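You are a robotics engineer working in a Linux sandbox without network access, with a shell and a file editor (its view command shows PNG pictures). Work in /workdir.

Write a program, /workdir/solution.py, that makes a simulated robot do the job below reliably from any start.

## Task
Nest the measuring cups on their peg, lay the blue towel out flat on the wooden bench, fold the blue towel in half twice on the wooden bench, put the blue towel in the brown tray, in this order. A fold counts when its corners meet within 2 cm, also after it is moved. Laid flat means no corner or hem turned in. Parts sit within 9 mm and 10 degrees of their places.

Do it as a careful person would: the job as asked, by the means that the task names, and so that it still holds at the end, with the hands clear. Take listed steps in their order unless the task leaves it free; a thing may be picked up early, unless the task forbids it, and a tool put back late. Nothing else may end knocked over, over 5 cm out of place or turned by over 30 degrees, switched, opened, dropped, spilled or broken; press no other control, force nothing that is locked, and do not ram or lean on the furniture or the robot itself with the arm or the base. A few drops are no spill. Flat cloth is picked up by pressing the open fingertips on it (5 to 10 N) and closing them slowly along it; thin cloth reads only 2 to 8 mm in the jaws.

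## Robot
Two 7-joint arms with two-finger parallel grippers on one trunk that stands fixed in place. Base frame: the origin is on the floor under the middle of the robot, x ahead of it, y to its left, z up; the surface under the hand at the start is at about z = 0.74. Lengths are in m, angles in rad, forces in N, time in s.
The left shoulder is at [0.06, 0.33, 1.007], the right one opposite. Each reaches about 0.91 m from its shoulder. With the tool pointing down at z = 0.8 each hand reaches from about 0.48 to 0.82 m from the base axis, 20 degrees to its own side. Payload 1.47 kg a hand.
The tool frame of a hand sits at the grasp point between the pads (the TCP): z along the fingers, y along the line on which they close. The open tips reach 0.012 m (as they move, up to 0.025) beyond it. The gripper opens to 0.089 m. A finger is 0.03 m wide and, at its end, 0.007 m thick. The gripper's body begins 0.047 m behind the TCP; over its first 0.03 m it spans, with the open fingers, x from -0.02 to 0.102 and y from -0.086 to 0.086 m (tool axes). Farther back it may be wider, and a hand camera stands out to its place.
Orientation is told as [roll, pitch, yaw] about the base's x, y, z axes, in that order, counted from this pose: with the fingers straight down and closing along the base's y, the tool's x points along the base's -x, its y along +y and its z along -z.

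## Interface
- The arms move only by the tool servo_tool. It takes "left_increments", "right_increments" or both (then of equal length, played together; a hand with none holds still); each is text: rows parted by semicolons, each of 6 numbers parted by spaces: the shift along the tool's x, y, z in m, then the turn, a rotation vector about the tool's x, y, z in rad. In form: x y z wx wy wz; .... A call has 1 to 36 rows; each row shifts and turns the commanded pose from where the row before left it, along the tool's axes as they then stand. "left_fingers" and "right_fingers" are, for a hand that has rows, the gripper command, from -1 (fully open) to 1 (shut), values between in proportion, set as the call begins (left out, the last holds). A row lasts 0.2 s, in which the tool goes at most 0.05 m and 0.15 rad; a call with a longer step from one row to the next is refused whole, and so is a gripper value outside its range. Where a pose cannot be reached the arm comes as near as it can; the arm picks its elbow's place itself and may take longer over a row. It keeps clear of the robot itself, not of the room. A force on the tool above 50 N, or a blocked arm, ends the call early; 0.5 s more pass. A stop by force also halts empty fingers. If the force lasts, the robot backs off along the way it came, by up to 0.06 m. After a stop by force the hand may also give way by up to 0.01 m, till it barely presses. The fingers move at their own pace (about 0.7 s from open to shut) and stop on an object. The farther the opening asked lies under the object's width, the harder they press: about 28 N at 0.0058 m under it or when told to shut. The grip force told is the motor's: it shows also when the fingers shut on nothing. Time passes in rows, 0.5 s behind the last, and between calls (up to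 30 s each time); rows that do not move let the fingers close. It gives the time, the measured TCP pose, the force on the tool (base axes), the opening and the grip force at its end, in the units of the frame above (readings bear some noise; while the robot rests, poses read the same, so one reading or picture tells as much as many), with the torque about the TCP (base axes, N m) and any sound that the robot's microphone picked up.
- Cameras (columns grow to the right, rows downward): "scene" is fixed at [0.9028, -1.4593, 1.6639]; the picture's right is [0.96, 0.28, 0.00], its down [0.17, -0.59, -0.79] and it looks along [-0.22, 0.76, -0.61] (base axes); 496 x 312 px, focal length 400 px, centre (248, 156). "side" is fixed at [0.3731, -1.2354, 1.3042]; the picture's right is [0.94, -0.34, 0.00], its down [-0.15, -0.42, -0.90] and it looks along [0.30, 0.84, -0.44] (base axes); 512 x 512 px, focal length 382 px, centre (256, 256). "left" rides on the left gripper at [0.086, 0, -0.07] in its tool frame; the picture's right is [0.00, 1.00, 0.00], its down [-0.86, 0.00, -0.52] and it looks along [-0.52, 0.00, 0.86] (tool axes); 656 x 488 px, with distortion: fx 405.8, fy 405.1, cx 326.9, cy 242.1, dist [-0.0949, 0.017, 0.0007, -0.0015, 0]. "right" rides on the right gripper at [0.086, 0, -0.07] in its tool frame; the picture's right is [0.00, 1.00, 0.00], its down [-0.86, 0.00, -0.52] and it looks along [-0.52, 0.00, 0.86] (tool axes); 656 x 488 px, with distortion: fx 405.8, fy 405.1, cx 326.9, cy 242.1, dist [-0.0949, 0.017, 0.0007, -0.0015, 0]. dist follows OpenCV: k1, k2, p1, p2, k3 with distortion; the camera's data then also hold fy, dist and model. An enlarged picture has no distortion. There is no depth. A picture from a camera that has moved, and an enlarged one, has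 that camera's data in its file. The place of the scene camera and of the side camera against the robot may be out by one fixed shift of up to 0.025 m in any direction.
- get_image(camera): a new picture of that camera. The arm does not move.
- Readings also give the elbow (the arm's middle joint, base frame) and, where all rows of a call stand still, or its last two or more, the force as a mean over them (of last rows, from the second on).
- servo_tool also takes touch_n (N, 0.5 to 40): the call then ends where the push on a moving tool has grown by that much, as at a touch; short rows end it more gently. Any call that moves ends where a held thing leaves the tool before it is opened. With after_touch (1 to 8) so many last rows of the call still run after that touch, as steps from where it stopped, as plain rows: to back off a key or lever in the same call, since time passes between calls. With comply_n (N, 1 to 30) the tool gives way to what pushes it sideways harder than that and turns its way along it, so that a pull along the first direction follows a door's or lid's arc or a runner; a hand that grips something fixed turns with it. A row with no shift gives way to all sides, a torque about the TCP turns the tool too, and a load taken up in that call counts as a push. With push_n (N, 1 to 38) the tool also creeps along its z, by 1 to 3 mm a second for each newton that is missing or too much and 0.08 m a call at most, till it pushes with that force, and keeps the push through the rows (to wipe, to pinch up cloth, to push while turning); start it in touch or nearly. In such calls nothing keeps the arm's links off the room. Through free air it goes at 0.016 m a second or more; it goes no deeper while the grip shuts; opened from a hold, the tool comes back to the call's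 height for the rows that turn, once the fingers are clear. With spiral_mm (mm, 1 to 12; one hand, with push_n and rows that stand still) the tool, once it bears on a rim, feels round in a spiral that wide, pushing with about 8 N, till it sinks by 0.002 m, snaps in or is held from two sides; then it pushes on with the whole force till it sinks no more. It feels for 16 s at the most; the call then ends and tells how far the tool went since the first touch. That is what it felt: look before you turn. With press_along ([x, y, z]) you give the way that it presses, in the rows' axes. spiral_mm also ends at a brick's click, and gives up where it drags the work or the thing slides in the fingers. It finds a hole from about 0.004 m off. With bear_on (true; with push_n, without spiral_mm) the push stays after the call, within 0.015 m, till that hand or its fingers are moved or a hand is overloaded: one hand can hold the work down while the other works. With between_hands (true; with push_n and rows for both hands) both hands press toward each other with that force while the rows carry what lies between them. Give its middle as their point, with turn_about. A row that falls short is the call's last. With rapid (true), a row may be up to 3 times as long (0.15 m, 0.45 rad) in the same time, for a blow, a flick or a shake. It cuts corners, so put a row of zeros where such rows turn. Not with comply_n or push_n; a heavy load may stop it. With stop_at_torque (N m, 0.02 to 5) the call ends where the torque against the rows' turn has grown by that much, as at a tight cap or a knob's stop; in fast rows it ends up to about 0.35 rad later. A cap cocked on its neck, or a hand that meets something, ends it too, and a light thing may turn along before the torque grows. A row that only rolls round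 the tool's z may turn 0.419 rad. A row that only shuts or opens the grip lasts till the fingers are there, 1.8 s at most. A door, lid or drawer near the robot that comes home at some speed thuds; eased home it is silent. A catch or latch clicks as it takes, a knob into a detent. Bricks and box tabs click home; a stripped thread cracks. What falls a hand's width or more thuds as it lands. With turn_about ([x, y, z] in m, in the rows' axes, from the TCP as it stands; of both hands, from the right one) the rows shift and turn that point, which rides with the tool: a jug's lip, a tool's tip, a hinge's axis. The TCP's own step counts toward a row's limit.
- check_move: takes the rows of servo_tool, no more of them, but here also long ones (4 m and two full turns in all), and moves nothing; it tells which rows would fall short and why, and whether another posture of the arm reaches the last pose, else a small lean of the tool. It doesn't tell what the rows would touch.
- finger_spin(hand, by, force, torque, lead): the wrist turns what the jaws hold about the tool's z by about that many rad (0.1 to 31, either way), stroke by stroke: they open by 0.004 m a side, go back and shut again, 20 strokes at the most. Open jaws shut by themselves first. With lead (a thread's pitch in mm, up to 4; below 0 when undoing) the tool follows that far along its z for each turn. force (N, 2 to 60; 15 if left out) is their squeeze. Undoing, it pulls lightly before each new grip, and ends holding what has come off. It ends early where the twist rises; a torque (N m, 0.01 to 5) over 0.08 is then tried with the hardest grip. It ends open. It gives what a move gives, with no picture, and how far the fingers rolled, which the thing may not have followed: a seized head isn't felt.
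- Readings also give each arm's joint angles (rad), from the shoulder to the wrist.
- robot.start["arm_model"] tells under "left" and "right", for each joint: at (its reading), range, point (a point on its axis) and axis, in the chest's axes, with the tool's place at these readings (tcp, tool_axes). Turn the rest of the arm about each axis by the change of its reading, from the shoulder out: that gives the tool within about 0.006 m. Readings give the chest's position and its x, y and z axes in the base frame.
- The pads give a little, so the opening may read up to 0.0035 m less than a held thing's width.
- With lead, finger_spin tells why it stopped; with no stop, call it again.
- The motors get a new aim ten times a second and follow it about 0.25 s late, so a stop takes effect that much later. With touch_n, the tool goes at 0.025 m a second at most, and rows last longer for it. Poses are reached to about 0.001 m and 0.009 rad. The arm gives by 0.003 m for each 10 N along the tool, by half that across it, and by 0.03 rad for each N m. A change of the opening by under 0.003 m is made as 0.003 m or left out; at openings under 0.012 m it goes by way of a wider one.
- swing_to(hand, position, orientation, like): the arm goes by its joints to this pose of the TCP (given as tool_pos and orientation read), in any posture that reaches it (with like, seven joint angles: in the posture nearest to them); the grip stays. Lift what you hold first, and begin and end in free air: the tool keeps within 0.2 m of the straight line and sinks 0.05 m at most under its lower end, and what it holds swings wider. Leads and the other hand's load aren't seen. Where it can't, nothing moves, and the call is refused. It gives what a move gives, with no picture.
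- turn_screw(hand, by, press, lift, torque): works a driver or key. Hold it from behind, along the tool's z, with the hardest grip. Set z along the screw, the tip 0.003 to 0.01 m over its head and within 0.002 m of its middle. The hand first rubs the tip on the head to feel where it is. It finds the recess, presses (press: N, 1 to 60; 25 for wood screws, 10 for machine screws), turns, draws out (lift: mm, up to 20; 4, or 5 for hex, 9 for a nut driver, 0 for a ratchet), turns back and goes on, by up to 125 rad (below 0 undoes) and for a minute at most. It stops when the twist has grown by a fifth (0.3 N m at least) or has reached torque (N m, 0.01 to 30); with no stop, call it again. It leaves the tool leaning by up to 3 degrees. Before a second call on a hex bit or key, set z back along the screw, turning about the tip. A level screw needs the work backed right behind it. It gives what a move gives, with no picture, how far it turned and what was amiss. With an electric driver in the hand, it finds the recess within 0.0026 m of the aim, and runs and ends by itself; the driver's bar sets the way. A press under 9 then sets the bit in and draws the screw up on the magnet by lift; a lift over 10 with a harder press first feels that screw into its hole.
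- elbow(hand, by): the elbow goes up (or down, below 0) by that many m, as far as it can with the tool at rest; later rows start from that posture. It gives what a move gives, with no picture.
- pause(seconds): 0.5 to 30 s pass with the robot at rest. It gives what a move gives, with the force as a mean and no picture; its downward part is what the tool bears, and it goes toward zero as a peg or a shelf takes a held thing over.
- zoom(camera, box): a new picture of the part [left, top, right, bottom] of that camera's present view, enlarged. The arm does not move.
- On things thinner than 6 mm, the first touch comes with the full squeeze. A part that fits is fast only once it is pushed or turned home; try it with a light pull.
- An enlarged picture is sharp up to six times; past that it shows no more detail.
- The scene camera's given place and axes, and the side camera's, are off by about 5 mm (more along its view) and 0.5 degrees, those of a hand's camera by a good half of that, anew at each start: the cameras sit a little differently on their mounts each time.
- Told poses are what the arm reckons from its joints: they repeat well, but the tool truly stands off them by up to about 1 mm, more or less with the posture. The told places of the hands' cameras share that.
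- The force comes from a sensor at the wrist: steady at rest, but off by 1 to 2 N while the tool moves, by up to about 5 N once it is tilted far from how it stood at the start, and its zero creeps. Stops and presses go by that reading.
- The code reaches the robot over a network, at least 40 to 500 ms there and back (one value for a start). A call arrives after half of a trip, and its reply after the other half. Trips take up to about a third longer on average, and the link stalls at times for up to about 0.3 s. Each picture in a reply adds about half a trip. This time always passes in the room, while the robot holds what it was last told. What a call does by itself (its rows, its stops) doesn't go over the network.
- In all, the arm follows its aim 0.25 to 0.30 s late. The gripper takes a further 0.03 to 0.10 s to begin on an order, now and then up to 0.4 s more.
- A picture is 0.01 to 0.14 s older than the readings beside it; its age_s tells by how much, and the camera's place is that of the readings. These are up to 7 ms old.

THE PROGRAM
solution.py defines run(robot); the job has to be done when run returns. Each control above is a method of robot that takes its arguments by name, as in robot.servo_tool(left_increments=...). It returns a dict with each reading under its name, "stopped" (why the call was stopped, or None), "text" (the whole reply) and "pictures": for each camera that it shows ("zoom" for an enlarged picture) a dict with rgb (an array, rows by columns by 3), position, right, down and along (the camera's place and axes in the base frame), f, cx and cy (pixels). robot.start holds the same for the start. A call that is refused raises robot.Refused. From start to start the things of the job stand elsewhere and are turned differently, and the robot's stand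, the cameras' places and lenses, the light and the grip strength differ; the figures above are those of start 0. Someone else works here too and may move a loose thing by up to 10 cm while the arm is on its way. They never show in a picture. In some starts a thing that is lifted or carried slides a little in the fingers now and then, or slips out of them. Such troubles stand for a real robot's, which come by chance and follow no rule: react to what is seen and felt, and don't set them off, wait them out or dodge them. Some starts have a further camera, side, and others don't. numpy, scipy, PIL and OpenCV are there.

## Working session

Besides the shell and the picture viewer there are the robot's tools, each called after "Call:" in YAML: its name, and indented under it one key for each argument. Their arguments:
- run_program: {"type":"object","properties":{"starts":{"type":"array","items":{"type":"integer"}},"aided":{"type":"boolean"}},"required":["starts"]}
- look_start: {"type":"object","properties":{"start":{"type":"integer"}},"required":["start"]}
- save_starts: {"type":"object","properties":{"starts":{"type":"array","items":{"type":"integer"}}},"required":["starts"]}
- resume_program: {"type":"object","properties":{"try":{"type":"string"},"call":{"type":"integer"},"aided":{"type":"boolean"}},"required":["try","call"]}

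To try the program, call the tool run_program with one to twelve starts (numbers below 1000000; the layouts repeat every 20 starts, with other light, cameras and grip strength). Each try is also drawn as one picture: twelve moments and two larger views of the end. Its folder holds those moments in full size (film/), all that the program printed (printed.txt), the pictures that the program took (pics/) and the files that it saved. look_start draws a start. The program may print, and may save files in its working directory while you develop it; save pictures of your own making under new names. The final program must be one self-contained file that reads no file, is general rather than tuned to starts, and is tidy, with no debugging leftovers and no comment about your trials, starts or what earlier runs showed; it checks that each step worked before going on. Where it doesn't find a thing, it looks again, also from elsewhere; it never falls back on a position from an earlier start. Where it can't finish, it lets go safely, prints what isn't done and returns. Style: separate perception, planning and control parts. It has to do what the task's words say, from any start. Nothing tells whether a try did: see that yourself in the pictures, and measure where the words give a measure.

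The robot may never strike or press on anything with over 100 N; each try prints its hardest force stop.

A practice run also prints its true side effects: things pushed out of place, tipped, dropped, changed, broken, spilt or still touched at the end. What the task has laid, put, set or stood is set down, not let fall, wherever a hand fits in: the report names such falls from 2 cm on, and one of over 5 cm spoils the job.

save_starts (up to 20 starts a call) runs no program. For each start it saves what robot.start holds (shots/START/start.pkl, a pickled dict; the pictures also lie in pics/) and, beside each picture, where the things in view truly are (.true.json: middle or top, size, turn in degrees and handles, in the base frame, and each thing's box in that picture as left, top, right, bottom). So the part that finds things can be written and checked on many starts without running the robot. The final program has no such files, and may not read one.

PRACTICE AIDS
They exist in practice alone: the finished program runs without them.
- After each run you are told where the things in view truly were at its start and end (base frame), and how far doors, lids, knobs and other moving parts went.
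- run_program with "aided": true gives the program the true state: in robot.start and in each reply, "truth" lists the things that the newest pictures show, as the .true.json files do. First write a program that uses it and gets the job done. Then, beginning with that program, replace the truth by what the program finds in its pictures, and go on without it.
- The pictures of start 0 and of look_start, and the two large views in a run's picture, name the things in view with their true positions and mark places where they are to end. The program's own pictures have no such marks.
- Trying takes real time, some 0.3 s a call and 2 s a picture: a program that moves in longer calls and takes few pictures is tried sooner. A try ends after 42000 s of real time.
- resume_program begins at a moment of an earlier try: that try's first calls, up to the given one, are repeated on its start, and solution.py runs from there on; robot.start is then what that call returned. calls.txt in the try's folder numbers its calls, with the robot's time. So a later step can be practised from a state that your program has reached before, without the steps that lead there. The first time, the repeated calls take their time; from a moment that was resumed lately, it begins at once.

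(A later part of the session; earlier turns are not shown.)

```bash
cd /workdir && cat src/44*
```

```text
# ----------------------------------------------------------------------------
# Planning: the towel
# ----------------------------------------------------------------------------
STYLE = dict(slant=1, flap=0.025, side_flap=0.025, iron=True, shake=False)  # DBG
PINCH = 0.046  # the jaws gather so much cloth
HANG = 0.52  # the height from which the towel hangs clear of the bench
BRUSH = 0.09  # so far the hanging ends are brushed over the bench before a fold is laid
SHUT_TIPS = np.array([0.0, 0.0, tip_reach(0.0)])


class Scene:
    """What stands around the towel, and the free lane between the tray and the cups."""

    def __init__(self, edge, tray, board, cups):
        self.edge, self.tray, self.board, self.cups = edge, tray, board, cups
        self.parts = [part for cup in cups for part in cup.parts()]
        beside = np.concatenate([board.border()] + [(part[:, None] + circle(0.015, 0.0, count=4)).reshape(-1, 3)[::3, :2]
                                                    for part in self.parts])
        self.obstacles = np.r_[tray.border(), beside]
        self.lane = (tray.corners()[:, 1].max() + beside[:, 1].min()) / 2
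        self.bed = self.place(Rectangle((max(edge + 0.035, 0.3) + TOWEL_LENGTH / 2, self.lane), 0.0,
                                        (TOWEL_LENGTH, TOWEL_WIDTH)), (-0.3, 0.3))

    def may_be_cloth(self, xy):
        return (xy[..., 0] > self.edge) & (self.board.gap(xy) > 0.004)

    def floor(self, xy):
        """The height over the bench of what bears the cloth at this point."""
        return TRAY_FLOOR * (self.tray.gap(xy) < 0) + BOARD_THICK * (self.board.gap(xy) < 0)

    def room(self, points):
        """The least gap between these points and the tray's rim, the board and the cups."""
        rim = np.maximum(np.abs(self.tray.gap(points) + 0.003) - 0.006, points[:, 2] - BENCH_Z - TRAY_HEIGHT)
        board = np.maximum(self.board.gap(points), points[:, 2] - BENCH_Z - BOARD_THICK)
        return min(gaps.min() for gaps in [rim, board] + [cup_gap(cup, points) - 0.01 for cup in self.cups])

    def place(self, wish, angles, margin=0.035):
        """The rectangle near the wished one, with its heading in this range, that has room around it."""
        shifts = box(np.arange(-0.04, 0.13, 0.01), np.arange(-0.15, 0.15, 0.005), (0.0,))[:, :2]
        best = (np.inf, wish)
        for angle in np.linspace(*angles, 13):
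            turned = Rectangle(wish.middle, angle, wish.size)
            room = np.minimum(turned.gap(self.obstacles - shifts[:, None]).min(1),
                              turned.corners()[:, 0].min() + shifts[:, 0] - self.edge)
            costs = (8 * np.maximum(margin - room, 0) + 20 * np.maximum(0.012 - room, 0) + np.abs(shifts) @ [1.0, 0.2]
                     + 0.2 * abs(angle - wish.angle))
            if costs.min() < best[0]:
                best = costs.min(), Rectangle(wish.middle + shifts[costs.argmin()], angle, wish.size)
        return best[1]


def overhead(model, target, distance):
    """A viewpoint over a point of the bench from which the picture runs along the lane."""
    across = np.array([0.0, -model.side])
    for lean in np.arange(0.0, 0.9, 0.1):
        axes = tool_axes(heading(-across), 0.37 * across + lean * direction(model.azimuth(target)))
        pose = viewpoint(axes, at_height(target, BENCH_Z), distance * (1 - 0.15 * lean))
        if model.strain(pose) < 0.95:
            break
    return pose


def tips_pose(xy, height, camera, lean=(0.0, 0.0), opening=0.0):
    """The pose with the middle of the fingertips so high over a point of the bench and the camera to that side."""
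    axes = tool_axes(heading(-np.asarray(camera)), lean)
    return Pose(at_height(xy, BENCH_Z + height) - tip_reach(opening) * axes[:, 2], axes)


def holding_pose(model, xy, height, camera, lean=np.zeros(2)):
    """The like pose of shut fingertips, which leans in or out from the wished lean as reach demands."""
    outward = direction(model.azimuth(xy))
    near = np.linalg.norm(xy - 0.25 * lean - model.shoulder[:2]) < 0.32 and height < 0.26
    best = (np.inf, None)
    for more in np.arange(0.0, -0.9, -0.05) if near else np.arange(0.0, 1.5, 0.05):
        pose = tips_pose(xy, height, camera, lean + more * outward)
        strain = model.strain(pose)
        if strain < best[0] or best[0] == np.inf:
            best = strain, pose
        if strain < 0.96:
            break
    return best[1]


class ClothHold:
    """A spot at which the jaws close along way, on an edge that runs on along; the cloth lies inward of that edge.

    At a corner, flap is the length of cloth beyond the outer finger, and depth that of the corner's other edge.
    """

    def __init__(self, spot, way, along, inward, flap=0.0, depth=TOWEL_WIDTH):
        self.spot, self.way, self.along, self.inward, self.flap, self.depth = spot, way, along, inward, flap, depth


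class Pinch:
    """A hand's grip on a hold, with its camera to one side."""

    def __init__(self, hand, hold, camera, opening=PINCH, lean=np.zeros(2), height=0.0):
        self.hand, self.hold, self.opening = hand, hold, opening
        self.pose = tips_pose(hold.spot, height + 0.015 * np.linalg.norm(lean), camera, lean, opening)
        self.turn = heading(camera) - heading(hold.along)

    def carried(self, model, xy, height, along, lean=np.zeros(2)):
        """The hand's pose when it holds the cloth there, with the held edge at this heading."""
        return holding_pose(model, np.asarray(xy), height, direction(along + self.turn), lean)

    def face(self):
        """1 if the cloth must trail away from the robot to lie with the same face up as it was pinched, else -1."""
        return SIDE[self.hand] * np.sign(self.hold.inward @ normal(self.hold.along))


def corner_hold(place, along, inward, depth):
    """A hold across a corner, clear of its tip, which a pinch would dent."""
    way = unit(along + inward)
    return ClothHold(place + (STYLE['side_flap'] + PINCH / 2) * way, way, along, inward, STYLE['side_flap'], depth)


def hem_hold(corner):
    if STYLE['slant']:
        return corner_hold(corner.place, corner.along, corner.inward, TOWEL_LENGTH)
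    return ClothHold(corner.at(STYLE['flap'] + PINCH / 2, 0.02), corner.inward, corner.along, corner.inward, STYLE['flap'], TOWEL_LENGTH)


def edge_holds(run, sense, farthest):
    """Holds on a traced outline, each with its drawback: the longer and straighter the way to it, the better."""
    for distance in np.arange(farthest, 0.17, -0.03):
        end = np.argmax(np.linalg.norm(run[:-8] - run[0], axis=1) > distance)
        if end:
            bend = np.abs((run[:end + 8] - run[0]) @ normal(unit(run[end] - run[0]))).max()
            along = unit(run[end - 12] - run[end + 7])
            inward = -sense * normal(along)
            yield 12 * max(bend - 0.008, 0.0) - distance, ClothHold(run[end] + 0.02 * inward, along, along, inward)


def hold_pairs(towel):
    """The pairs of holds by which the towel may be spread, the most promising first.

    Two corners of a hem lay it flat. A corner and a spot on one of its edges bring the other edge to light.
    """
    hems = Quad(towel).hems() if towel.area > 0.88 * TOWEL_LENGTH * TOWEL_WIDTH else []
    hems = order_pairs(hems)  # DBG
    pairs = [(-1.0, [hem_hold(corner) for corner in pair]) for pair in hems + list(hem_pairs(towel.corners))]
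    for corner in towel.corners:
        for run, sense in towel.traces(corner.place):
            on_hem = (run[20] - run[0]) @ (corner.along - corner.inward) > 0
            first = (corner_hold(corner.place, corner.along, corner.inward, TOWEL_LENGTH) if on_hem else
                     corner_hold(corner.place, corner.inward, corner.along, TOWEL_WIDTH))
            pairs += [(drawback + 0.35 * on_hem + 8 * corner.gap, [first, second])
                      for drawback, second in edge_holds(run, sense, 0.3 if on_hem else 0.27)]
    for rank, (point, way) in enumerate(towel.tips[:5]):
        for run, sense in towel.traces(point):
            along = unit(run[25] - run[0])
            first = ClothHold(point + (0.02 + PINCH / 2) * way, way, along, sense * normal(along))
            pairs += [(drawback + 0.8 + 0.05 * rank, [first, second]) for drawback, second in edge_holds(run, sense, 0.3)]
    for drawback, pair in pairs: pair[0].drawback = drawback  # DBG
    return [pair for _, pair in sorted(pairs, key=lambda pair: pair[0])]


def pinches(model, hand, scene, hold):
    """The ways in which a hand can take a hold, the easiest first."""
    ridge, options = normal(hold.way), []
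    outward = ridge * np.sign(ridge @ direction(model.azimuth(hold.spot)))
    for camera in (ridge, -ridge):
        for lean in (0.0, 0.15, -0.15, 0.3, -0.3, 0.45):
            pinch = Pinch(hand, hold, camera, PINCH, lean * outward, scene.floor(hold.spot))
            strain = model.strain(pinch.pose)
            if strain < 0.97:
                tips = pinch.pose.apply([[0, 0.03, 0], [0, -0.03, 0]])
                points = pinch.pose.moved(0.004 * UP).apply(hand_points(PINCH))
                if scene.room(points) > 0.002 and tips[:, 0].min() > scene.edge - 0.005:
                    options.append((max(strain, 0.6) + 2 * abs(lean), pinch))
                break
    return [pinch for _, pinch in sorted(options, key=lambda option: option[0])]


def station(models, pair, xy, height, span, across, lean=np.zeros(2)):
    """Poses for two hands that hold an edge straight across a point, the left hand at that heading from it."""
    return {pinch.hand: pinch.carried(models[pinch.hand], xy + SIDE[pinch.hand] * span / 2 * direction(across), height,
                                      heading(-SIDE[pinch.hand] * direction(across)), lean) for pinch in pair}


def trails_away(pair):
    """1 if the cloth is to trail from the hands away from the robot, -1 if toward it."""
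    return 1 if sum(pinch.face() * (1 + pinch.hold.flap) for pinch in pair) > 0 else -1


def plan_bed(scene, pair, span):
    """Where the cloth is laid; if one corner is held, so that both hands reach the edge which comes to light."""
    corners = [pinch.hand for pinch in pair if pinch.hold.flap]
    if len(corners) == 2:
        return scene.bed
    angle, depth = -0.22 * (corners == ["right"]), min(max(pinch.hold.depth for pinch in pair), 0.38)
    return scene.place(Rectangle((0.335 + 0.45 * depth, scene.lane), angle, (depth, span + 0.1)), (angle, angle))


def plan_hoist(models, scene, pair):
    """Poses by which two pinches are lifted and brought across the lane with no twist in the edge; None if too tight."""
    left, right = (pinch.hold.spot for pinch in pair)
    middle, span, across = (left + right) / 2, np.linalg.norm(left - right), heading(left - right)
    goal = np.array([0.55 if trails_away(pair) > 0 else 0.38, scene.bed.middle[1]])
    swing = wrap(heading(scene.bed.axes[1]) - across)
    stations, wrists = [{pinch.hand: pinch.pose for pinch in pair}], []
    for share, rise in ((0.0, 0.22), (0.3, 0.45), (0.65, 0.75), (1.0, 1.0)):
        line = direction(across + share * swing) * (span - share * max(span - 0.26, 0.0))
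        stations.append({})
        for pinch in pair:
            side, along = SIDE[pinch.hand], heading(pinch.hold.along)
            along += share * (swing + wrap(heading(side * (right - left)) - along))
            stations[-1][pinch.hand] = pinch.carried(models[pinch.hand], middle + share * (goal - middle) + side * line / 2,
                                                     rise * HANG, along)
    for poses in stations:
        if clearance(models, poses) < 0.012 or max(models[hand].strain(poses[hand]) for hand in HANDS) > 1.05:
            return None
        wrists.append([models[hand].posture(poses[hand])[6] for hand in HANDS])
    return stations[1:] if np.abs(np.diff(wrists, axis=0)).max() < np.pi else None


def plan_spread(models, scene, holds):
    """Pinches for the left and the right hand on two holds and the poses by which they lift them; or None."""
    for left, right in sorted((holds, holds[::-1]), key=lambda pair: pair[1].spot[1] - pair[0].spot[1]):
        if left.spot[1] > right.spot[1] - 0.08:
            for pair in product(pinches(models["left"], "left", scene, left), pinches(models["right"], "right", scene, right)):
                lift = plan_hoist(models, scene, pair)
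                if lift:
                    return pair, lift
    return None


def plan_trail(scene):
    """Points and heights along which one hand draws the hanging towel out in the lane."""
    return [(np.array([x, scene.lane]), height) for x, height in ((0.3, 0.56), (0.33, 0.5), (0.48, 0.36), (0.72, 0.05))]


def plan_laying(start, end, drop, height):
    """Points and heights by which hanging cloth is laid down; it first touches at a flat slant."""
    return [(start, HANG - 0.03)] + [(start + along * (end - start), height + (1 - down) * (drop - height))
                                     for along, down in ((0.06, 0.0), (0.3, 0.2), (0.7, 0.66), (1.0, 1.0))]


def plan_doubling(tail, way, drop):
    """Points and heights by which doubled cloth is brushed over the bench and laid out from its tail."""
    return [(tail + (share * (drop + BRUSH) - BRUSH) * way, height) for share, height in
            ((0.0, drop + 0.03), (0.05, drop + 0.01), (0.5, drop - 0.045), (0.85, 0.035), (1.0, 0.014))]


def plan_drag(spot, way, tray):
    """Points, heights and headings by which the folded towel is drawn, fold first, over the rim into the tray."""
    into = -tray.axes[1]
    end = tray.middle + (TOWEL_WIDTH / 4 - 0.02) * into
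    lead = np.linalg.norm(end - spot) / 3
    handles = np.array([spot, spot + 0.7 * lead * way, end - 1.6 * lead * into, end])
    t = np.linspace(0, 1, 13)[:, None]
    points = np.hstack([(1 - t) ** 3, 3 * t * (1 - t) ** 2, 3 * t * t * (1 - t), t ** 3]) @ handles
    past_rim = tray.size[1] / 2 - tray.local(points)[:, 1]
    heights = np.interp(past_rim, (-0.12, -0.04, 0.03, 0.12, past_rim[-1]), (0.03, STYLE.get('lift', 0.085), STYLE.get('lift', 0.085), 0.045, 0.024))
    turned = np.interp(t[:, 0], (0.0, 0.6), (0.0, wrap(heading(into) - heading(way))))
    return list(zip(points, heights, heading(way) + turned))[1:]
```

```bash
cd /workdir && cat src/70*
```

```text
# ----------------------------------------------------------------------------
# Control: handling cloth
# ----------------------------------------------------------------------------
class ClothHands:
    """Looks at the towel, pinches it and carries it; held tells which hand has which pinch."""

    def __init__(self, arms, eyes, scene):
        self.arms, self.eyes, self.scene, self.models = arms, eyes, scene, arms.model
        self.held = {}

    def free(self):
        return [hand for hand in ("right", "left") if hand not in self.held]

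    def tips(self, hand):
        return self.arms.pose(hand).apply(SHUT_TIPS)

    def span(self):
        return float(np.linalg.norm(self.tips("left") - self.tips("right")))

    def lift_clear(self, hands):
        lifts = {hand: 0.9 - self.arms.place(hand)[2] for hand in hands if self.arms.place(hand)[2] < 0.89}
        if lifts:
            self.arms.shift({hand: lift * UP for hand, lift in lifts.items()})

    def view(self, target, distance):
        """A view from over a point of the bench, by a hand that is free."""
        free = self.free()
        self.lift_clear(free)
        goals = {hand: rest_pose(hand) for hand in free}
        goals[free[0]] = overhead(self.models[free[0]], target, distance)
        self.arms.reach(goals, {hand: FULL_OPENING for hand in free})
        view = self.eyes.look(free[0])
        view.hide(self.scene.parts)
        return view

    def look(self, target, distance=0.58):
        """A map of the towel about a point; with empty hands, from a second place too if a part is out of sight."""
        views = [self.view(target, distance)]
        towel = TowelMap(views, self.scene)
        if not self.held and towel.found and len(towel.hidden()) > 60:
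            towel = TowelMap(views + [self.view((towel.hidden().mean(0) + towel.middle) / 2, 0.58)], self.scene)
        record(self, towel)  # DBG
        return towel

    def holds(self):
        return all(self.arms.opening(hand) > 0.0007 for hand in self.held)

    def set_on(self, pinches, push):
        """Brings the open fingertips down on the cloth; False if the hands do not get there."""
        openings = {pinch.hand: pinch.opening for pinch in pinches}
        goals = {**{hand: rest_pose(hand) for hand in self.free()},
                 **{pinch.hand: pinch.pose.moved(0.11 * UP) for pinch in pinches}}
        if not self.arms.reach(goals, openings):
            log('  not reached')  # DBG
            return False
        self.arms.follow({pinch.hand: [pinch.pose.moved(0.05 * UP), pinch.pose.moved(0.008 * UP)] for pinch in pinches}, speed=0.12)
        self.arms.grip(openings, rows=4, push_n=push)
        self.held.update({pinch.hand: pinch for pinch in pinches})
        return True

    def pinch(self, pinches, push=7):
        """Pinches the cloth with one hand or two; True if every hand has some."""
        if not self.set_on(pinches, push):
            return False
        self.arms.grip({pinch.hand: 0.0 for pinch in pinches}, rows=4, push_n=push)
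        self.arms.shift({pinch.hand: 0.012 * UP for pinch in pinches}, speed=0.1)
        log('  PINCH', {pinch.hand: self.arms.opening(pinch.hand) for pinch in pinches})  # DBG
        return self.holds()

    def unpinch(self, shifts):
        """Presses the hands on the bench and opens them as they shift, which draws the pinched ridges flat."""
        arms = self.arms
        arms.shift({hand: (BENCH_Z + 0.004 - self.tips(hand)[2]) * UP for hand in shifts}, speed=0.08)
        arms.grip({hand: 0.0 for hand in shifts}, rows=2, push_n=6)
        if any(np.any(shift) for shift in shifts.values()):
            arms.shift({hand: at_height(shift, 0.0) for hand, shift in shifts.items()}, speed=0.06, push_n=6)
        for share in (0.45, 0.8, 1.1):
            openings = {hand: min(share * self.held[hand].opening, FULL_OPENING) for hand in shifts}
            follow = {hand: at_height(unit(shifts[hand]) * (openings[hand] - arms.opening(hand)) / 2,
                                      tip_reach(openings[hand]) - tip_reach(arms.opening(hand))) for hand in shifts}
            arms.shift(follow, speed=0.04, openings=openings, push_n=6)
        self.lift_clear(shifts)
        self.held = {hand: pinch for hand, pinch in self.held.items() if hand not in shifts}

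    def let_go(self, *hands, opening=0.05):
        """Opens these hands, or all that hold, and lifts them."""
        hands = hands or list(self.held)
        if hands:
            self.arms.grip({hand: opening for hand in hands})
            self.lift_clear(hands)
        self.held = {hand: pinch for hand, pinch in self.held.items() if hand not in hands}

    def run_through(self, stations, **options):
        """Carries the cloth through these poses; True if the hands still have it."""
        self.arms.follow({hand: [station[hand] for station in stations] for hand in stations[0]}, **options)
        return self.holds()

    def stretch(self, longest):
        """Draws the towel taut between the hands; gives the span."""
        apart = unit(self.tips("left") - self.tips("right"))
        self.arms.shift({hand: SIDE[hand] * apart * (longest - self.span()) / 2 for hand in HANDS}, speed=0.025, touch_n=3)
        log('  SPAN', round(self.span(), 3), 'of', round(longest, 3), self.arms.force('left'), self.arms.force('right'))  # DBG
        self.arms.robot.towel()  # DBG
        return self.span()


# ----------------------------------------------------------------------------
# Control: laying the towel flat
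# ----------------------------------------------------------------------------
class Spreading:
    """Lifts the towel by two spots of an edge and lays it down the lane; each go shows more, the last a whole hem."""

    def __init__(self, hands):
        self.hands, self.scene, self.models = hands, hands.scene, hands.models

    def step(self, towel):
        """One go at the towel."""
        t = time.time()  # DBG
        plan = next(filter(None, (plan_spread(self.models, self.scene, holds) for holds in hold_pairs(towel)[:30])), None)
        tell_plan(self, towel, plan, time.time() - t)  # DBG
        if plan:
            self.spread(*plan)
        else:
            self.trail(towel)
        self.hands.let_go()

    def trail(self, towel):
        """Hangs the towel from one hand and draws it out in the lane."""
        hands = self.hands
        holds = [ClothHold(point + (0.02 + PINCH / 2) * way, way, way, way) for point, way in towel.tips]
        holds += [ClothHold(towel.middle, way, way, way) for way in np.eye(2)]
        pinch = next((pinch for hold in holds for hand in (HANDS if hold.spot[1] > -0.05 else HANDS[::-1])
                      for pinch in pinches(self.models[hand], hand, self.scene, hold)), None)
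        log('ACTION trail', pinch and truth_of(hands, pinch.hold.spot))  # DBG
        if pinch and hands.pinch([pinch]):
            way = [{pinch.hand: holding_pose(self.models[pinch.hand], *point, (0.0, -SIDE[pinch.hand]))}
                   for point in plan_trail(self.scene)]
            hands.arms.shift({pinch.hand: 0.2 * UP})
            hands.arms.travel(way[0])
            hands.arms.pause(1.0)
            hands.run_through(way[1:], speed=0.2)

    def spread(self, pair, lift):
        hands = self.hands
        if not (hands.pinch(pair) and hands.run_through(lift)):
            return
        span = hands.stretch(TOWEL_WIDTH - 0.005) - 0.002
        shake(self)  # DBG
        inset = (STYLE['flap'] + PINCH / 2) if not STYLE['slant'] and all(p.hold.flap for p in pair) else 0.035
        bed, flap = plan_bed(self.scene, pair, span), max(pinch.hold.flap for pinch in pair)
        body, depth = trails_away(pair) * bed.axes[0], bed.size[0]
        way = plan_laying(bed.middle + (depth / 2 + 0.03) * body, bed.middle - (depth / 2 - inset) * body,
                          depth - inset, max(flap + 0.008, 0.03))
        if hands.holds() and hands.run_through([station(self.models, pair, *point, span, heading(bed.axes[1])) for point in way],
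                                               speed=0.2):
            close_shots(hands, 'laid')  # DBG
            self.land([pinch for pinch in pair if STYLE['iron'] and pinch.hold.flap and pinch.face() * body[0] > 0], body, bed.axes[1])
        self.last = body  # DBG

    def land(self, neat, body, across):
        """Sweeps the flaps of these pinches out on the bench, so that none is turned in, and undoes the pinches."""
        hands, sweeps = self.hands, {}
        for pinch in neat:
            hold, inward = pinch.hold, -SIDE[pinch.hand] * across
            sweeps[pinch.hand] = (hold.flap + 0.006) * ((hold.way @ hold.along) * inward + (hold.way @ hold.inward) * body)
        others = [hand for hand in hands.held if hand not in sweeps]
        if others:
            hands.let_go(*others)
        if sweeps:
            hands.arms.shift({hand: at_height(sweep, BENCH_Z + 0.005 - hands.tips(hand)[2]) for hand, sweep in sweeps.items()}, speed=0.06)
            hands.unpinch({hand: -sweep - 0.006 * unit(sweep) for hand, sweep in sweeps.items()})


# ----------------------------------------------------------------------------
# Control: folding the towel and putting it away
# ----------------------------------------------------------------------------
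class Folding:
    """Folds the towel by lifting it along its middle and laying it down doubled; then draws it into the tray."""

    INSET = 0.02

    def __init__(self, hands):
        self.hands, self.scene, self.models = hands, hands.scene, hands.models

    def first(self, quad):
        zone = self.scene.place(Rectangle((0.52, self.scene.lane), 0.3, (TOWEL_LENGTH / 2 + BRUSH, TOWEL_WIDTH)), (0.0, 0.4))
        if not self.lift(quad.middles[[0, 2]], (1, 1), (0.0015, 0.0015), *STYLE['fold1']):
            return quad.middle
        return self.lay(zone.at([-BRUSH / 2, 0.0]), -zone.axes[0], TOWEL_LENGTH / 2)

    def second(self, quad):
        zone = self.scene.place(Rectangle((0.43, 0.0), 0.45, (TOWEL_LENGTH / 2, TOWEL_WIDTH / 2 + BRUSH)), (0.2, 0.6), 0.02)
        if not self.lift(quad.middles[[3, 1]], (-1, 1), (0.0034, 0.0015), *STYLE['fold2']):
            return quad.middle
        return self.lay(zone.at([0.0, -BRUSH / 2]), -zone.axes[1], TOWEL_WIDTH / 2)

    def lift(self, ends, sides, least, opening, push):
        """Pinches the line between two ends, the left hand's first; undoes that unless each hand has all layers."""
        hands, line, pair = self.hands, unit(ends[0] - ends[1]), []
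        for hand, end, side in zip(HANDS, ends, sides):
            along = -SIDE[hand] * line
            pair.append(Pinch(hand, ClothHold(end + self.INSET * along, normal(along), along, normal(along)), side * along, opening))
        log('ACTION fold', opening, push)  # DBG
        if hands.pinch(pair, push) and all(thick < hands.arms.opening(hand) < 0.009 for hand, thick in zip(HANDS, least)):
            return True
        if hands.held:
            hands.unpinch({hand: np.zeros(2) for hand in HANDS})
        return False

    def lay(self, middle, way, length):
        """Lifts the pinched towel and lays it down doubled this way, so long about this middle."""
        hands, pair = self.hands, list(self.hands.held.values())
        drop, span = length - pair[0].opening / 2, hands.span() - 0.002
        across = heading(normal(way) * np.sign(normal(way) @ pair[1].hold.along))
        stations = [station(self.models, pair, *point, span, across, -0.35 * way)
                    for point in plan_doubling(middle - length / 2 * way, way, drop)]
        hands.arms.shift({hand: (drop - 0.03) * UP for hand in HANDS}, speed=0.12)
        if hands.run_through(stations[:1], speed=0.12):
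            hands.arms.pause(1.0)
            hands.arms.robot.towel()  # DBG
            hands.run_through(stations[1:], speed=0.1)
            hands.arms.robot.towel()  # DBG
            hands.arms.grip({hand: 0.04 for hand in HANDS})
            hands.arms.shift({hand: at_height(0.035 * way, 0.01) for hand in HANDS}, speed=0.08)
        hands.let_go(opening=0.04)
        return middle

    def put_away(self, quad):
        """Scoops up the middle of the last fold and draws the towel after it."""
        hands, arms, tray = self.hands, self.hands.arms, self.scene.tray
        edge = unit(quad.corners[3] - quad.corners[2])
        way = -normal(edge)
        spot = quad.middles[2] - 0.0075 * way
        pinch = Pinch("right", ClothHold(spot, -way, way, -way), edge, 0.045, -0.22 * way, 0.002)
        log('ACTION carry', spot, way)  # DBG
        if hands.set_on([pinch], 5):
            for opening in (0.03, 0.016, 0.0):
                follow = arms.aim["right"].moved(at_height(-way * (arms.opening("right") - opening) / 2, 0.0))
                arms.follow({"right": [follow] * (1 if opening else 3)}, openings={"right": opening}, push_n=5)
            arms.shift({"right": 0.02 * UP}, speed=0.1)
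            log('  PINCH', arms.opening('right'))  # DBG
            if arms.opening("right") > 0.003:
                path = plan_drag(hands.tips("right")[:2], way, tray)
                hands.run_through([{"right": pinch.carried(self.models["right"], xy, height, angle, -0.3 * direction(angle))}
                                   for xy, height, angle in path], speed=0.08)
                hands.arms.robot.towel()  # DBG
                arms.grip({"right": 0.03})
                arms.shift({"right": at_height(-0.012 * tray.axes[1], 0.015)}, speed=0.08)
        hands.let_go(opening=0.03)
        return tray.middle
```

```bash
cd /workdir && cat src/00* src/37* src/40* src/50*
```

```text
"""Nest the measuring cups, lay the towel flat, fold it twice and put it in the tray."""
from functools import cached_property, lru_cache
from itertools import combinations, product

import cv2
import numpy as np
from scipy.spatial.transform import Rotation

HANDS = ("left", "right")
SIDE = {"left": 1.0, "right": -1.0}
OTHER = {"left": "right", "right": "left"}
UP = np.array([0.0, 0.0, 1.0])
BENCH_Z = 0.74

# ----------------------------------------------------------------------------
# Geometry
# ----------------------------------------------------------------------------
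FINGERS_DOWN = np.diag([-1.0, 1.0, -1.0])


def unit(v):
    v = np.asarray(v, float)
    return v / max(np.linalg.norm(v), 1e-12)


def wrap(angle):
    return (angle + np.pi) % (2 * np.pi) - np.pi


def heading(v):
    return float(np.arctan2(v[1], v[0]))


def direction(angle):
    return np.array([np.cos(angle), np.sin(angle)])


def normal(v):
    """The plane vector turned a quarter turn counterclockwise."""
    return np.array([-v[1], v[0]])


def at_height(xy, z):
    return np.array([xy[0], xy[1], z])


def turn(vector):
    return cv2.Rodrigues(np.asarray(vector, float))[0]


def turn_vector(matrix):
    return Rotation.from_matrix(matrix).as_rotvec()


def tool_axes(yaw, lean=(0.0, 0.0)):
    """Fingers down at this yaw, then swung toward the plane vector lean by its length (rad)."""
    return turn([lean[1], -lean[0], 0.0]) @ turn([0.0, 0.0, yaw]) @ FINGERS_DOWN


class Pose:
    """A place and axes (the columns of a rotation); a * b is b, given in the frame a."""

    def __init__(self, place=(0.0, 0.0, 0.0), axes=np.eye(3)):
        self.place, self.axes = np.array(place, float), np.array(axes, float)

    def __mul__(self, other):
        return Pose(self.apply(other.place), self.axes @ other.axes)

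    def apply(self, points):
        return np.asarray(points) @ self.axes.T + self.place

    def inverse(self):
        return Pose(-self.place @ self.axes, self.axes.T)

    def moved(self, shift, twist=(0.0, 0.0, 0.0)):
        """Shifted and turned along the axes of the frame it is given in."""
        return Pose(self.place + shift, turn(twist) @ self.axes)

    def offset_from(self, other):
        """The shift and twist by which the other pose is moved onto this one."""
        return np.r_[self.place - other.place, turn_vector(self.axes @ other.axes.T)]

    def toward(self, other, share):
        return self.moved(*(share * other.offset_from(self)).reshape(2, 3))

    def angle_to(self, other):
        return float(np.linalg.norm(turn_vector(self.axes.T @ other.axes)))

    def distance_to(self, other):
        return float(np.linalg.norm(self.place - other.place))


def circle(radius, z, x=0.0, count=64):
    angles = np.arange(count) * 2 * np.pi / count
    return np.c_[x + radius * np.cos(angles), radius * np.sin(angles), np.full(count, z)]


def box(xs, ys, zs):
    return np.array([[x, y, z] for x in xs for y in ys for z in zs], float)


# ----------------------------------------------------------------------------
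# The hand, in its tool frame
# ----------------------------------------------------------------------------
FULL_OPENING = 0.0888
ARM_RADIUS = 0.06
BALL = np.r_[circle(1.08, 0.0, count=8), circle(0.76, 0.76, count=8), circle(0.76, -0.76, count=8), [UP, -UP]]
HAND_BALLS = np.array([[0.086, 0, -0.07, 0.032]] + [[0, side * 0.03, z, radius] for side in (1, -1) for z, radius in
                                                    ((-0.015, 0.03), (-0.075, 0.042), (-0.125, 0.042))])
CAMERA = Pose([0.0863, 0.0, -0.0704], turn([0, -0.5434, 0]) @ turn([0, 0, np.pi / 2]))


def tip_reach(opening):
    """How far the fingertips stand beyond the TCP; they swing on links as they close."""
    return float(np.interp(opening, [0.0, 0.02, 0.05, 0.07, FULL_OPENING], [0.0275, 0.027, 0.024, 0.0195, 0.0125]))


def finger_parts(opening):
    """The two fingers with their links, each as the corner points of a convex body."""
    tip, pad = tip_reach(opening), opening / 2
    finger = np.r_[box((-0.016, 0.016), (pad, pad + 0.009), (tip + 0.001,)),
                   box((-0.017, 0.017), (pad, pad + 0.013), (tip - 0.04,))]
    link = box((-0.019, 0.019), (pad - 0.002, pad + 0.035), (tip - 0.038, tip - 0.075))
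    return [part * [1, side, 1] for part in (finger, link) for side in (1, -1)]


def hand_parts(opening):
    """The fingers, the gripper's body and the camera with its stalk."""
    return finger_parts(opening) + [box((-0.04, 0.04), (-0.066, 0.066), (-0.06, -0.15)),
                                    np.r_[box((0.066, 0.106), (-0.022, 0.022), (-0.052, -0.088)),
                                          box((0.03,), (-0.01, 0.01), (-0.115, -0.13))]]


# ----------------------------------------------------------------------------
# Perception: the towel
# ----------------------------------------------------------------------------
TOWEL_LENGTH, TOWEL_WIDTH, CLOTH_Z = 0.45, 0.336, BENCH_Z + 0.002
BLUE, PALE, BARE = range(3)
# The stripes run along the short edges; these are the bands on both sides of each of the two hems.
HEM_BANDS = {"blue": [(-0.015, 0.0, BARE), (0.0, 0.019, BLUE), (0.019, 0.041, PALE), (0.041, 0.063, PALE)],
             "white": [(-0.015, 0.0, BARE), (0.0, 0.021, PALE), (0.021, 0.0435, BLUE), (0.0435, 0.064, PALE)]}
SURE = 0.72  # the score from which a corner counts as recognised


class Corner:
    """A corner of the towel, with the ways along its long edge and along its hem, and how well it shows.

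    Its place is where the two edges would meet; gap tells how much of the tip is curled or turned in.
    """

    def __init__(self, place, inward, along, hem=None, score=0.0, gap=0.0):
        self.place, self.inward, self.along, self.hem, self.score, self.gap = place, inward, along, hem, score, gap

    def at(self, inward, along):
        return self.place + inward * self.inward + along * self.along


@lru_cache(maxsize=None)
def corner_patches(hem):
    """The patches of one colour along both edges of a corner, short of its tip, as (points, colour)."""
    def patch(inward, along):
        return np.dstack(np.meshgrid(np.linspace(*inward, 4), np.linspace(*along, 4))).reshape(-1, 2)

    patches = [(patch((near + 0.003, far - 0.003), along), colour) for near, far, colour in HEM_BANDS[hem]
               for along in ((0.04, 0.06), (0.07, 0.095))]
    patches += [(patch((0.047, 0.06), (0.002, 0.016)), PALE), (patch((0.035, 0.06), (-0.012, -0.002)), BARE),
                (patch((-0.012, 0.025), (-0.015, -0.006)), BARE)]
    return np.array([points for points, _ in patches]), np.array([colour for _, colour in patches])


class TowelMap:
    """The towel seen from above: the colours of the bench's cells and the towel's outline among them."""

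    def __init__(self, views, scene):
        self.grid, self.views = Grid(0.002, (0.16, -0.76), (1.04, 0.5)), views
        blue, pale, count = self.grid.likeness(views, CLOTH_Z, ("blue",), ("white", "grey"))
        self.seen, possible = count > 0, scene.may_be_cloth(self.grid.xy)
        blue, pale = blue * possible, pale * possible
        self.colours = np.dstack([blue, pale, np.clip(self.seen - blue - pale, 0, 1)]).astype(np.float32)
        cloth = cv2.morphologyEx((blue + pale > 0.5).astype(np.uint8), cv2.MORPH_OPEN, np.ones((3, 3), np.uint8))
        _, labels = cv2.connectedComponents(cloth)
        stripes = np.bincount(labels.ravel(), ((blue > 0.6) & (cloth > 0)).ravel())
        self.found = stripes.max() * self.grid.step ** 2 > 0.0008
        self.mask = np.zeros_like(cloth)
        if self.found:
            contour = max(cv2.findContours((labels == stripes.argmax()).astype(np.uint8), cv2.RETR_EXTERNAL,
                                           cv2.CHAIN_APPROX_NONE)[0], key=len)
            cv2.fillPoly(self.mask, [contour], 1)
            self.outline = self.grid.points(contour[:, 0])
            self.points = self.grid.xy[self.mask > 0]
            self.middle, self.area = self.points.mean(0), len(self.points) * self.grid.step ** 2

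    def colours_at(self, points):
        cells = self.grid.cells(points)
        return sample(self.colours, cells.reshape(len(cells), -1, 2)).reshape(cells.shape[:-1] + (3,))

    def gap_to(self, point):
        return float(np.linalg.norm(self.outline - point, axis=1).min())

    def chord(self, start, end):
        """The length of the cloth on the line through two points."""
        way = unit(end - start)
        points = start + np.arange(-0.04, (end - start) @ way + 0.04, 0.001)[:, None] * way
        return 0.001 * float(sample(self.mask.astype(np.float32), self.grid.cells(points)[None]).sum())

    @cached_property
    def tips(self):
        """The points at which the outline juts out, the sharpest first, each with the way into the cloth."""
        radius, tips = 0.025, []
        near = [self.points[np.linalg.norm(self.points - point, axis=1) < radius] for point in self.outline[::2]]
        shares = np.array([len(points) for points in near]) * self.grid.step ** 2 / (np.pi * radius ** 2)
        for k in np.argsort(shares):
            point = self.outline[2 * k]
            if shares[k] < 0.46 and all(np.linalg.norm(point - other) > radius for other, _ in tips):
                tips.append((point, unit(near[k].mean(0) - point)))
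        return tips

    def match_corner(self, guess, hem, reach, twist):
        """The corner with this hem that shows best within reach and twist of a guess."""
        patches, colours = corner_patches(hem)
        shifts = np.dstack(np.meshgrid(*[np.linspace(-reach, reach, 7)] * 2)).reshape(-1, 2)
        frames = np.array([[guess.inward, guess.along] @ turn(-angle * UP)[:2, :2]
                           for angle in np.linspace(-twist, twist, 11)])
        points = guess.place + shifts[:, None, None, None] + (patches @ frames[:, None])
        shown = self.colours_at(points.reshape((-1,) + points.shape[2:])).mean(2)[:, np.arange(len(colours)), colours]
        best = (shown.mean(1) + 0.3 * shown.min(1)).argmax()
        place = guess.place + shifts[best // len(frames)]
        return Corner(place, *frames[best % len(frames)], hem, float(shown[best].min()), self.gap_to(place))

    @cached_property
    def corners(self):
        """The corners that are recognised at the tips of the outline, the best first."""
        found, corners = [], []
        for point, way in self.tips:
            edges = unit(way + normal(way)), unit(way - normal(way))
            for order, hem in product((1, -1), HEM_BANDS):
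                corner = Corner(point - 0.006 * way, *edges[::order])
                for reach, twist in ((0.024, 0.55), (0.008, 0.12), (0.003, 0.04)):
                    corner = self.match_corner(corner, hem, reach, twist)
                found.append(corner)
        for corner in sorted(found, key=lambda corner: 8 * corner.gap - corner.score):
            sure = corner.score > (SURE if corner.gap < 0.018 else 0.93) and corner.gap < 0.026
            if sure and all(np.linalg.norm(corner.place - other.place) > 0.035 for other in corners):
                corners.append(corner)
        return corners

    def traces(self, point):
        """The outline from near a point on, in both senses, each with 1 if the cloth lies to its left, else -1."""
        run = np.roll(self.outline, -np.linalg.norm(self.outline - point, axis=1).argmin(), 0)
        sense = np.sign(cv2.contourArea(run.astype(np.float32), oriented=True))
        return (run, sense), (run[::-1], -sense)

    def hidden(self):
        """The points of the outline beyond which the views show nothing."""
        beside = cv2.dilate((~self.seen).astype(np.uint8), np.ones((9, 9), np.uint8))
        return self.grid.xy[(beside > 0) & (self.mask > 0)]


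class Quad:
    """The four straight edges that fit the towel's outline.

    The corners are the far left, near left, near right and far right one; the sides left, near, right and far.
    """

    def __init__(self, towel):
        middle, size, angle = cv2.minAreaRect(towel.outline.astype(np.float32))
        turns = int(np.round(angle / 90))
        frame = Rectangle(middle, np.radians(angle - 90 * turns), np.roll(size, turns))
        local, lines = frame.local(towel.outline), []
        for axis, sign in ((0, 1), (1, 1), (0, -1), (1, -1)):
            edge = (np.abs(local[:, 1 - axis]) < 0.42 * frame.size[1 - axis]) & (sign * local[:, axis] > 0)
            points = towel.outline[edge] if edge.sum() > 5 else towel.outline
            line = cv2.fitLine(points.astype(np.float32), cv2.DIST_L1, 0, 1e-4, 1e-3).ravel()
            out = normal(line[:2]) * np.sign(sign * normal(line[:2]) @ frame.axes[axis])
            lines.append(np.r_[out, out @ line[2:] + towel.grid.step / 2])
        pairs = np.stack([lines, np.roll(lines, -1, 0)], 1)
        self.corners = np.array([np.linalg.lstsq(pair[:, :2], pair[:, 2], rcond=None)[0] for pair in pairs])
        self.sides = np.linalg.norm(self.corners - np.roll(self.corners, -1, 0), axis=1)
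        self.middles = (self.corners + np.roll(self.corners, -1, 0)) / 2
        self.middle = self.corners.mean(0)
        self.gaps = np.array([towel.gap_to(corner) for corner in self.corners])
        self.area = towel.area
        self.lengths = [towel.chord(*ends) for ends in np.linspace(self.corners[[0, 1]], self.corners[[3, 2]], 12)[1:-1]]
        self.widths = [towel.chord(*ends) for ends in np.linspace(self.corners[[0, 3]], self.corners[[1, 2]], 12)[1:-1]]

    def matches(self, length, width, under, over):
        """Whether it is a full rectangle of this length (outward from the robot) and width, within these margins."""
        excess = np.r_[np.subtract(self.lengths, length), np.subtract(self.widths, width)]
        return excess.min() > -under and excess.max() < over

    def hems(self):
        """The pairs of corners at the ends of those sides that are as long as a hem, the neatest first."""
        pairs = []
        for k in np.flatnonzero(np.abs(self.sides - TOWEL_WIDTH) < 0.03):
            ends = [(k, k - 1, (k + 1) % 4), ((k + 1) % 4, (k + 2) % 4, k)]
            pairs.append([Corner(self.corners[at], *(unit(self.corners[other] - self.corners[at]) for other in others),
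                                 "any", 1.0, self.gaps[at]) for at, *others in ends])
        return sorted((pair for pair in pairs if max(corner.gap for corner in pair) < 0.026),
                      key=lambda pair: sum(corner.gap for corner in pair))


def hem_pairs(corners):
    """The pairs of corners that may be the two ends of one hem."""
    for first, second in combinations(corners, 2):
        apart = second.place - first.place
        facing = min(first.along @ unit(apart), -second.along @ unit(apart)) > 0.8 and np.linalg.norm(apart) > 0.24
        clear = min(first.score, second.score) > 0.92 and max(first.gap, second.gap) < 0.008
        if first.hem == second.hem and np.linalg.norm(apart) < TOWEL_WIDTH + 0.015 and (facing or clear):
            yield first, second


# ----------------------------------------------------------------------------
# Planning: reach
# ----------------------------------------------------------------------------
class Kinematics:
    """Forward and inverse kinematics of one arm, from the model that the robot tells."""

    def __init__(self, start, hand):
        model = start["arm_model"][hand]
        chest = np.array(start["chest position"])
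        self.side = SIDE[hand]
        self.zero = np.array(model["at"])
        self.limits = np.array(model["range"])
        self.points = np.array(model["point"]) + chest
        self.axes = np.array([unit(a) for a in model["axis"]])
        self.tool = Pose(np.array(model["tcp"]) + chest, np.array(model["tool_axes"]).T)
        self.shoulder = self.points[0]

    def forward(self, joints):
        """The tool's pose, and each joint's place and axis."""
        rot, shift, points, axes = np.eye(3), np.zeros(3), [], []
        for point, axis, angle in zip(self.points, self.axes, joints - self.zero):
            points.append(rot @ point + shift)
            axes.append(rot @ axis)
            step = turn(axis * angle)
            shift = shift + rot @ (point - step @ point)
            rot = rot @ step
        return Pose(shift, rot) * self.tool, np.array(points), np.array(axes)

    def balls(self, joints):
        """The middles of a chain of balls that stands for the arm, from the shoulder to the flange."""
        tool, points, _ = self.forward(joints)
        chain = [points[0], points[2], points[3], points[4], points[6] - 0.09 * tool.axes[:, 2], points[6]]
        return np.concatenate([np.linspace(a, b, int(np.linalg.norm(b - a) / 0.05) + 2)[1:]
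                               for a, b in zip(chain[:-1], chain[1:])])

    def solve(self, pose, seed):
        joints = np.array(seed, float)
        for _ in range(30):
            tool, points, joint_axes = self.forward(joints)
            error = pose.offset_from(tool) * [1, 1, 1, 0.3, 0.3, 0.3]
            if np.linalg.norm(error) < 5e-4:
                return joints
            jacobian = np.r_[np.cross(joint_axes, tool.place - points).T, 0.3 * joint_axes.T]
            step = jacobian.T @ np.linalg.solve(jacobian @ jacobian.T + 1e-4 * np.eye(6), error)
            joints = joints + step * min(1.0, 0.4 / np.abs(step).max())
            joints[:6] = np.clip(joints[:6], self.limits[:6, 0] + 0.05, self.limits[:6, 1] - 0.05)
        return None

    def azimuth(self, place):
        return heading(place[:2] - self.shoulder[:2])

    def posture(self, pose):
        """Joint angles with the elbow up and the last joint unwound, or None out of reach."""
        seed = np.array([-self.side * self.azimuth(pose.apply([0, 0, -0.25])), 0.2, 0.0, 1.8, 0.0, 1.2, 0.0])
        seed[6] = -self.side * heading(self.forward(seed)[0].axes.T @ pose.axes[:, 0])
        joints = self.solve(pose, seed)
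        if joints is not None:
            joints[6] = wrap(joints[6])
        return joints

    def strain(self, pose):
        """How awkward a pose is: under 1 is well in reach, infinite is out of it."""
        joints = self.posture(pose)
        if joints is None:
            return np.inf
        return max(abs(joints[6]) / 2.75, (1.5 - joints[3]) / 0.85, (joints[3] - 1.5) / 1.54)

    def is_twisted(self, joints):
        """Whether the arm has wound itself far from its natural posture."""
        return abs(joints[2]) > 1.2 and abs(joints[1]) > 0.25 or abs(joints[0]) > 2.2

    def route(self, joints, start, goal):
        """Poses along the straight way to a goal, turning the way that keeps the wrist off its stop."""
        def along(share):
            return Pose(start.place + share * (goal.place - start.place),
                        turn(share * swing) @ start.axes @ turn([0, 0, share * roll]))

        cross = np.cross(start.axes[:, 2], goal.axes[:, 2])
        swing = unit(cross) * np.arctan2(np.linalg.norm(cross), start.axes[:, 2] @ goal.axes[:, 2])
        roll = heading((turn(swing) @ start.axes).T @ goal.axes[:, 0])
        wrist = joints[6]
        for natural in filter(lambda found: found is not None, (self.posture(along(share)) for share in np.linspace(0, 1, 5))):
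            wrist += wrap(natural[6] - wrist)
        roll -= self.side * (wrap(wrist) - wrist)
        return [along(share) for share in np.linspace(0, 1, 7)[1:]]


def viewpoint(axes, target, distance):
    """The pose with these axes from which the hand's camera sees a target clear above the fingers."""
    return Pose(target - distance * axes @ CAMERA.axes @ unit([0, -0.17, 1]) - axes @ CAMERA.place, axes)


def plan_view(model, target, distance, around=0.0, lean=0.0):
    """A viewpoint with the camera turned so far around from the far side, leaning outward as reach demands."""
    azimuth = model.azimuth(target)
    for tried in np.arange(lean, 1.25, 0.1):
        pose = viewpoint(tool_axes(azimuth + np.pi + around, tried * direction(azimuth)), target, distance)
        if model.strain(pose) < 0.95:
            return pose
    return viewpoint(tool_axes(azimuth + np.pi, 0.4 * direction(azimuth)), target, distance)


def rest_pose(hand):
    return Pose([0.36, 0.40 * SIDE[hand], 1.08], tool_axes(np.pi))


def clearance(models, poses):
    """The gap between the two arms with their hands at these poses."""
    def balls(hand):
        joints = models[hand].posture(poses[hand])
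        arm = models[hand].balls(joints) if joints is not None else np.zeros((0, 3))
        return np.r_[np.c_[arm, np.full(len(arm), 0.05)], np.c_[poses[hand].apply(HAND_BALLS[:, :3]), HAND_BALLS[:, 3]]]

    left, right = balls("left")[:, None], balls("right")[None]
    return (np.linalg.norm((left - right)[..., :3], axis=-1) - left[..., 3] - right[..., 3]).min()


def plan_turns(models, joints, now, goals):
    """Steps that take the hands to their goals clear of each other: together, in turn, or by way of their rest."""
    def least_gap(steps):
        poses, gaps = dict(now), [0.04]
        for step in steps:
            for stage in zip(*(models[hand].route(joints[hand], poses[hand], goal) for hand, goal in step.items())):
                poses.update(zip(step, stage))
                gaps.append(clearance(models, poses))
        return min(gaps)

    in_turn = [{hand: goal} for hand, goal in goals.items()]
    best = (-np.inf, None)
    for steps in ([goals], in_turn, in_turn[::-1], [{hand: rest_pose(hand) for hand in goals}, goals]):
        gap = least_gap(steps)
        if gap > best[0] + 0.005:
            best = gap, steps
        if gap > 0.03:
            break
    return best[1]


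# ----------------------------------------------------------------------------
# Control: arms and cameras
# ----------------------------------------------------------------------------
class Arms:
    """Moves the hands along paths given in the base frame.

    Rows count from the commanded pose, which is not told; aim is its estimate from the rows sent and the poses read.
    """

    ROW_SHIFT, ROW_TURN, ROWS = 0.048, 0.145, 36

    def __init__(self, robot):
        self.robot = robot
        self.state = robot.start
        self.model = {hand: Kinematics(robot.start, hand) for hand in HANDS}
        self.aim = {hand: self.pose(hand) for hand in HANDS}

    def pose(self, hand):
        axes = Rotation.from_euler("xyz", self.state[hand + "_orientation"]).as_matrix() @ FINGERS_DOWN
        return Pose(self.state[hand + "_tool_pos"], axes)

    def place(self, hand):
        return np.array(self.state[hand + "_tool_pos"])

    def joints(self, hand):
        return np.array(self.state[hand + "_joint angles"])

    def force(self, hand):
        return np.array(self.state[hand + "_contact_force"])

    def opening(self, hand):
        return self.state[hand + "_opening"]

    def is_at(self, hand, pose):
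        return self.pose(hand).distance_to(pose) < 0.006 and self.pose(hand).angle_to(pose) < 0.035

    def _servo(self, rows, openings, options):
        arguments = dict(options)
        for hand, hand_rows in rows.items():
            arguments[hand + "_increments"] = "; ".join(" ".join(f"{v:.6f}" for v in row) for row in hand_rows)
            if hand in openings:
                arguments[hand + "_fingers"] = float(np.clip(1 - 2 * openings[hand] / FULL_OPENING, -1, 1))
        self.state = self.robot.servo_tool(**arguments)
        for hand, hand_rows in rows.items():
            for row in hand_rows:
                self.aim[hand] = self.aim[hand] * Pose(row[:3], turn(row[3:]))
            diverted = self.state["stopped"] or "push_n" in options or hand + " hand out of reach" in self.state["text"]
            on_course = not diverted and self.is_at(hand, self.aim[hand])
            self.aim[hand] = self.aim[hand].toward(self.pose(hand), 0.6 if on_course else 1.0)
        return not self.state["stopped"]

    def follow(self, paths, speed=0.24, openings=None, **options):
        """Runs the hands together through their lists of poses; False if the robot stopped early."""
        poses = {hand: self.aim[hand] for hand in paths}
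        rows = {hand: [] for hand in paths}
        row_shift, row_turn = min(0.2 * speed, self.ROW_SHIFT), min(0.03 + speed, self.ROW_TURN)
        for goals in zip(*paths.values()):
            legs = {hand: (goal.place - poses[hand].place, turn_vector(poses[hand].axes.T @ goal.axes))
                    for hand, goal in zip(paths, goals)}
            count = max(max(np.linalg.norm(shift) / row_shift, np.linalg.norm(twist) / row_turn)
                        for shift, twist in legs.values())
            count = max(1, int(np.ceil(count - 1e-6)))
            for (hand, (shift, twist)), goal in zip(legs.items(), goals):
                for k in range(count):
                    axes = poses[hand].axes @ turn(twist * k / count)
                    rows[hand].append(np.r_[axes.T @ shift, twist] / count)
                poses[hand] = goal
        total = len(next(iter(rows.values())))
        return all(self._servo({hand: r[first:first + self.ROWS] for hand, r in rows.items()}, openings or {}, options)
                   for first in range(0, total, self.ROWS))

    def move(self, hand, pose, opening=None, **options):
        """A straight move of one hand."""
        return self.follow({hand: [pose]}, openings=None if opening is None else {hand: opening}, **options)

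    def shift(self, shifts, **options):
        """Shifts each hand by its vector, keeping its axes."""
        return self.follow({hand: [self.aim[hand].moved(by)] for hand, by in shifts.items()}, **options)

    def grip(self, openings, rows=1, **options):
        """Sets the fingers while the hands stand still."""
        return self._servo({hand: [np.zeros(6)] * rows for hand in openings}, openings, options)

    def pause(self, seconds):
        self.state = self.robot.pause(seconds=seconds)

    def travel(self, goals, openings=None, speed=0.24):
        """Takes the hands through free air to their poses; True if all arrive."""
        paths = {hand: self.model[hand].route(self.joints(hand), self.aim[hand], goal) for hand, goal in goals.items()}
        self.follow(paths, speed=speed, openings=openings)
        return all(self.is_at(hand, goal) for hand, goal in goals.items())

    def untwist(self, hand):
        """Lifts an empty hand well clear and lets the arm swing back into its natural posture."""
        model = self.model[hand]
        azimuth = SIDE[hand] * max(SIDE[hand] * model.azimuth(self.place(hand)), 0.0)
        pose = Pose(at_height(model.shoulder[:2] + 0.45 * direction(azimuth), 1.05), tool_axes(azimuth + np.pi))
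        self.shift({hand: max(0.97 - self.place(hand)[2], 0.0) * UP})
        try:
            self.state = self.robot.swing_to(hand=hand, position=pose.place.tolist(), like=model.posture(pose).tolist(),
                                             orientation=[0.0, 0.0, float(wrap(azimuth + np.pi))])
        except self.robot.Refused:
            return
        self.aim[hand] = self.pose(hand)

    def reach(self, goals, openings=None):
        """Takes empty hands through free air to their poses, untwisting an arm where that is needed."""
        for again in (False, True):
            for hand, goal in goals.items():
                if not self.is_at(hand, goal) and (again or self.model[hand].is_twisted(self.joints(hand))):
                    self.untwist(hand)
            steps = plan_turns(self.model, {hand: self.joints(hand) for hand in HANDS}, self.aim, goals)
            if all(self.travel(step, openings) for step in steps):
                return True
        return False


class Eyes:
    """Takes pictures with the hands' cameras and keeps what is known about each camera."""

    def __init__(self, arms):
        self.arms, self.mounts, self.wood = arms, {}, {}
        self.tool_in_camera = {hand: told_pose(arms.state["pictures"][hand]).inverse() * arms.pose(hand) for hand in HANDS}

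    def shoot(self, hand):
        """A raw picture, with the hand's pose and the parts of the robot that may show in it."""
        picture = self.arms.robot.get_image(camera=hand)["pictures"][hand]
        tool, other = told_pose(picture) * self.tool_in_camera[hand], OTHER[hand]
        hiding = [tool.apply(part) for part in finger_parts(self.arms.opening(hand))]
        hiding += [self.arms.pose(other).apply(part) for part in hand_parts(self.arms.opening(other))]
        balls = self.arms.model[other].balls(self.arms.joints(other))
        hiding += [ball + ARM_RADIUS * BALL for ball in balls]
        ahead = [part for part in hiding if ((part - picture["position"]) @ picture["along"]).min() > 0.01]
        return picture, tool, ahead

    def calibrate(self, hand, shots):
        """Finds a camera's mount and colour cast from shots with open fingers; gives their views."""
        self.mounts[hand] = Mount([shot[0] for shot in shots], [shot[1] for shot in shots])
        self.wood[hand] = np.median([View(picture, hiding=hiding).wood for picture, _, hiding in shots], 0)
        return [self.view(hand, shot) for shot in shots]

    def view(self, hand, shot):
        view = View(shot[0], self.mounts[hand].pose, self.wood[hand], shot[2])
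        view.tool = shot[1]
        return view

    def look(self, hand):
        return self.view(hand, self.shoot(hand))
```

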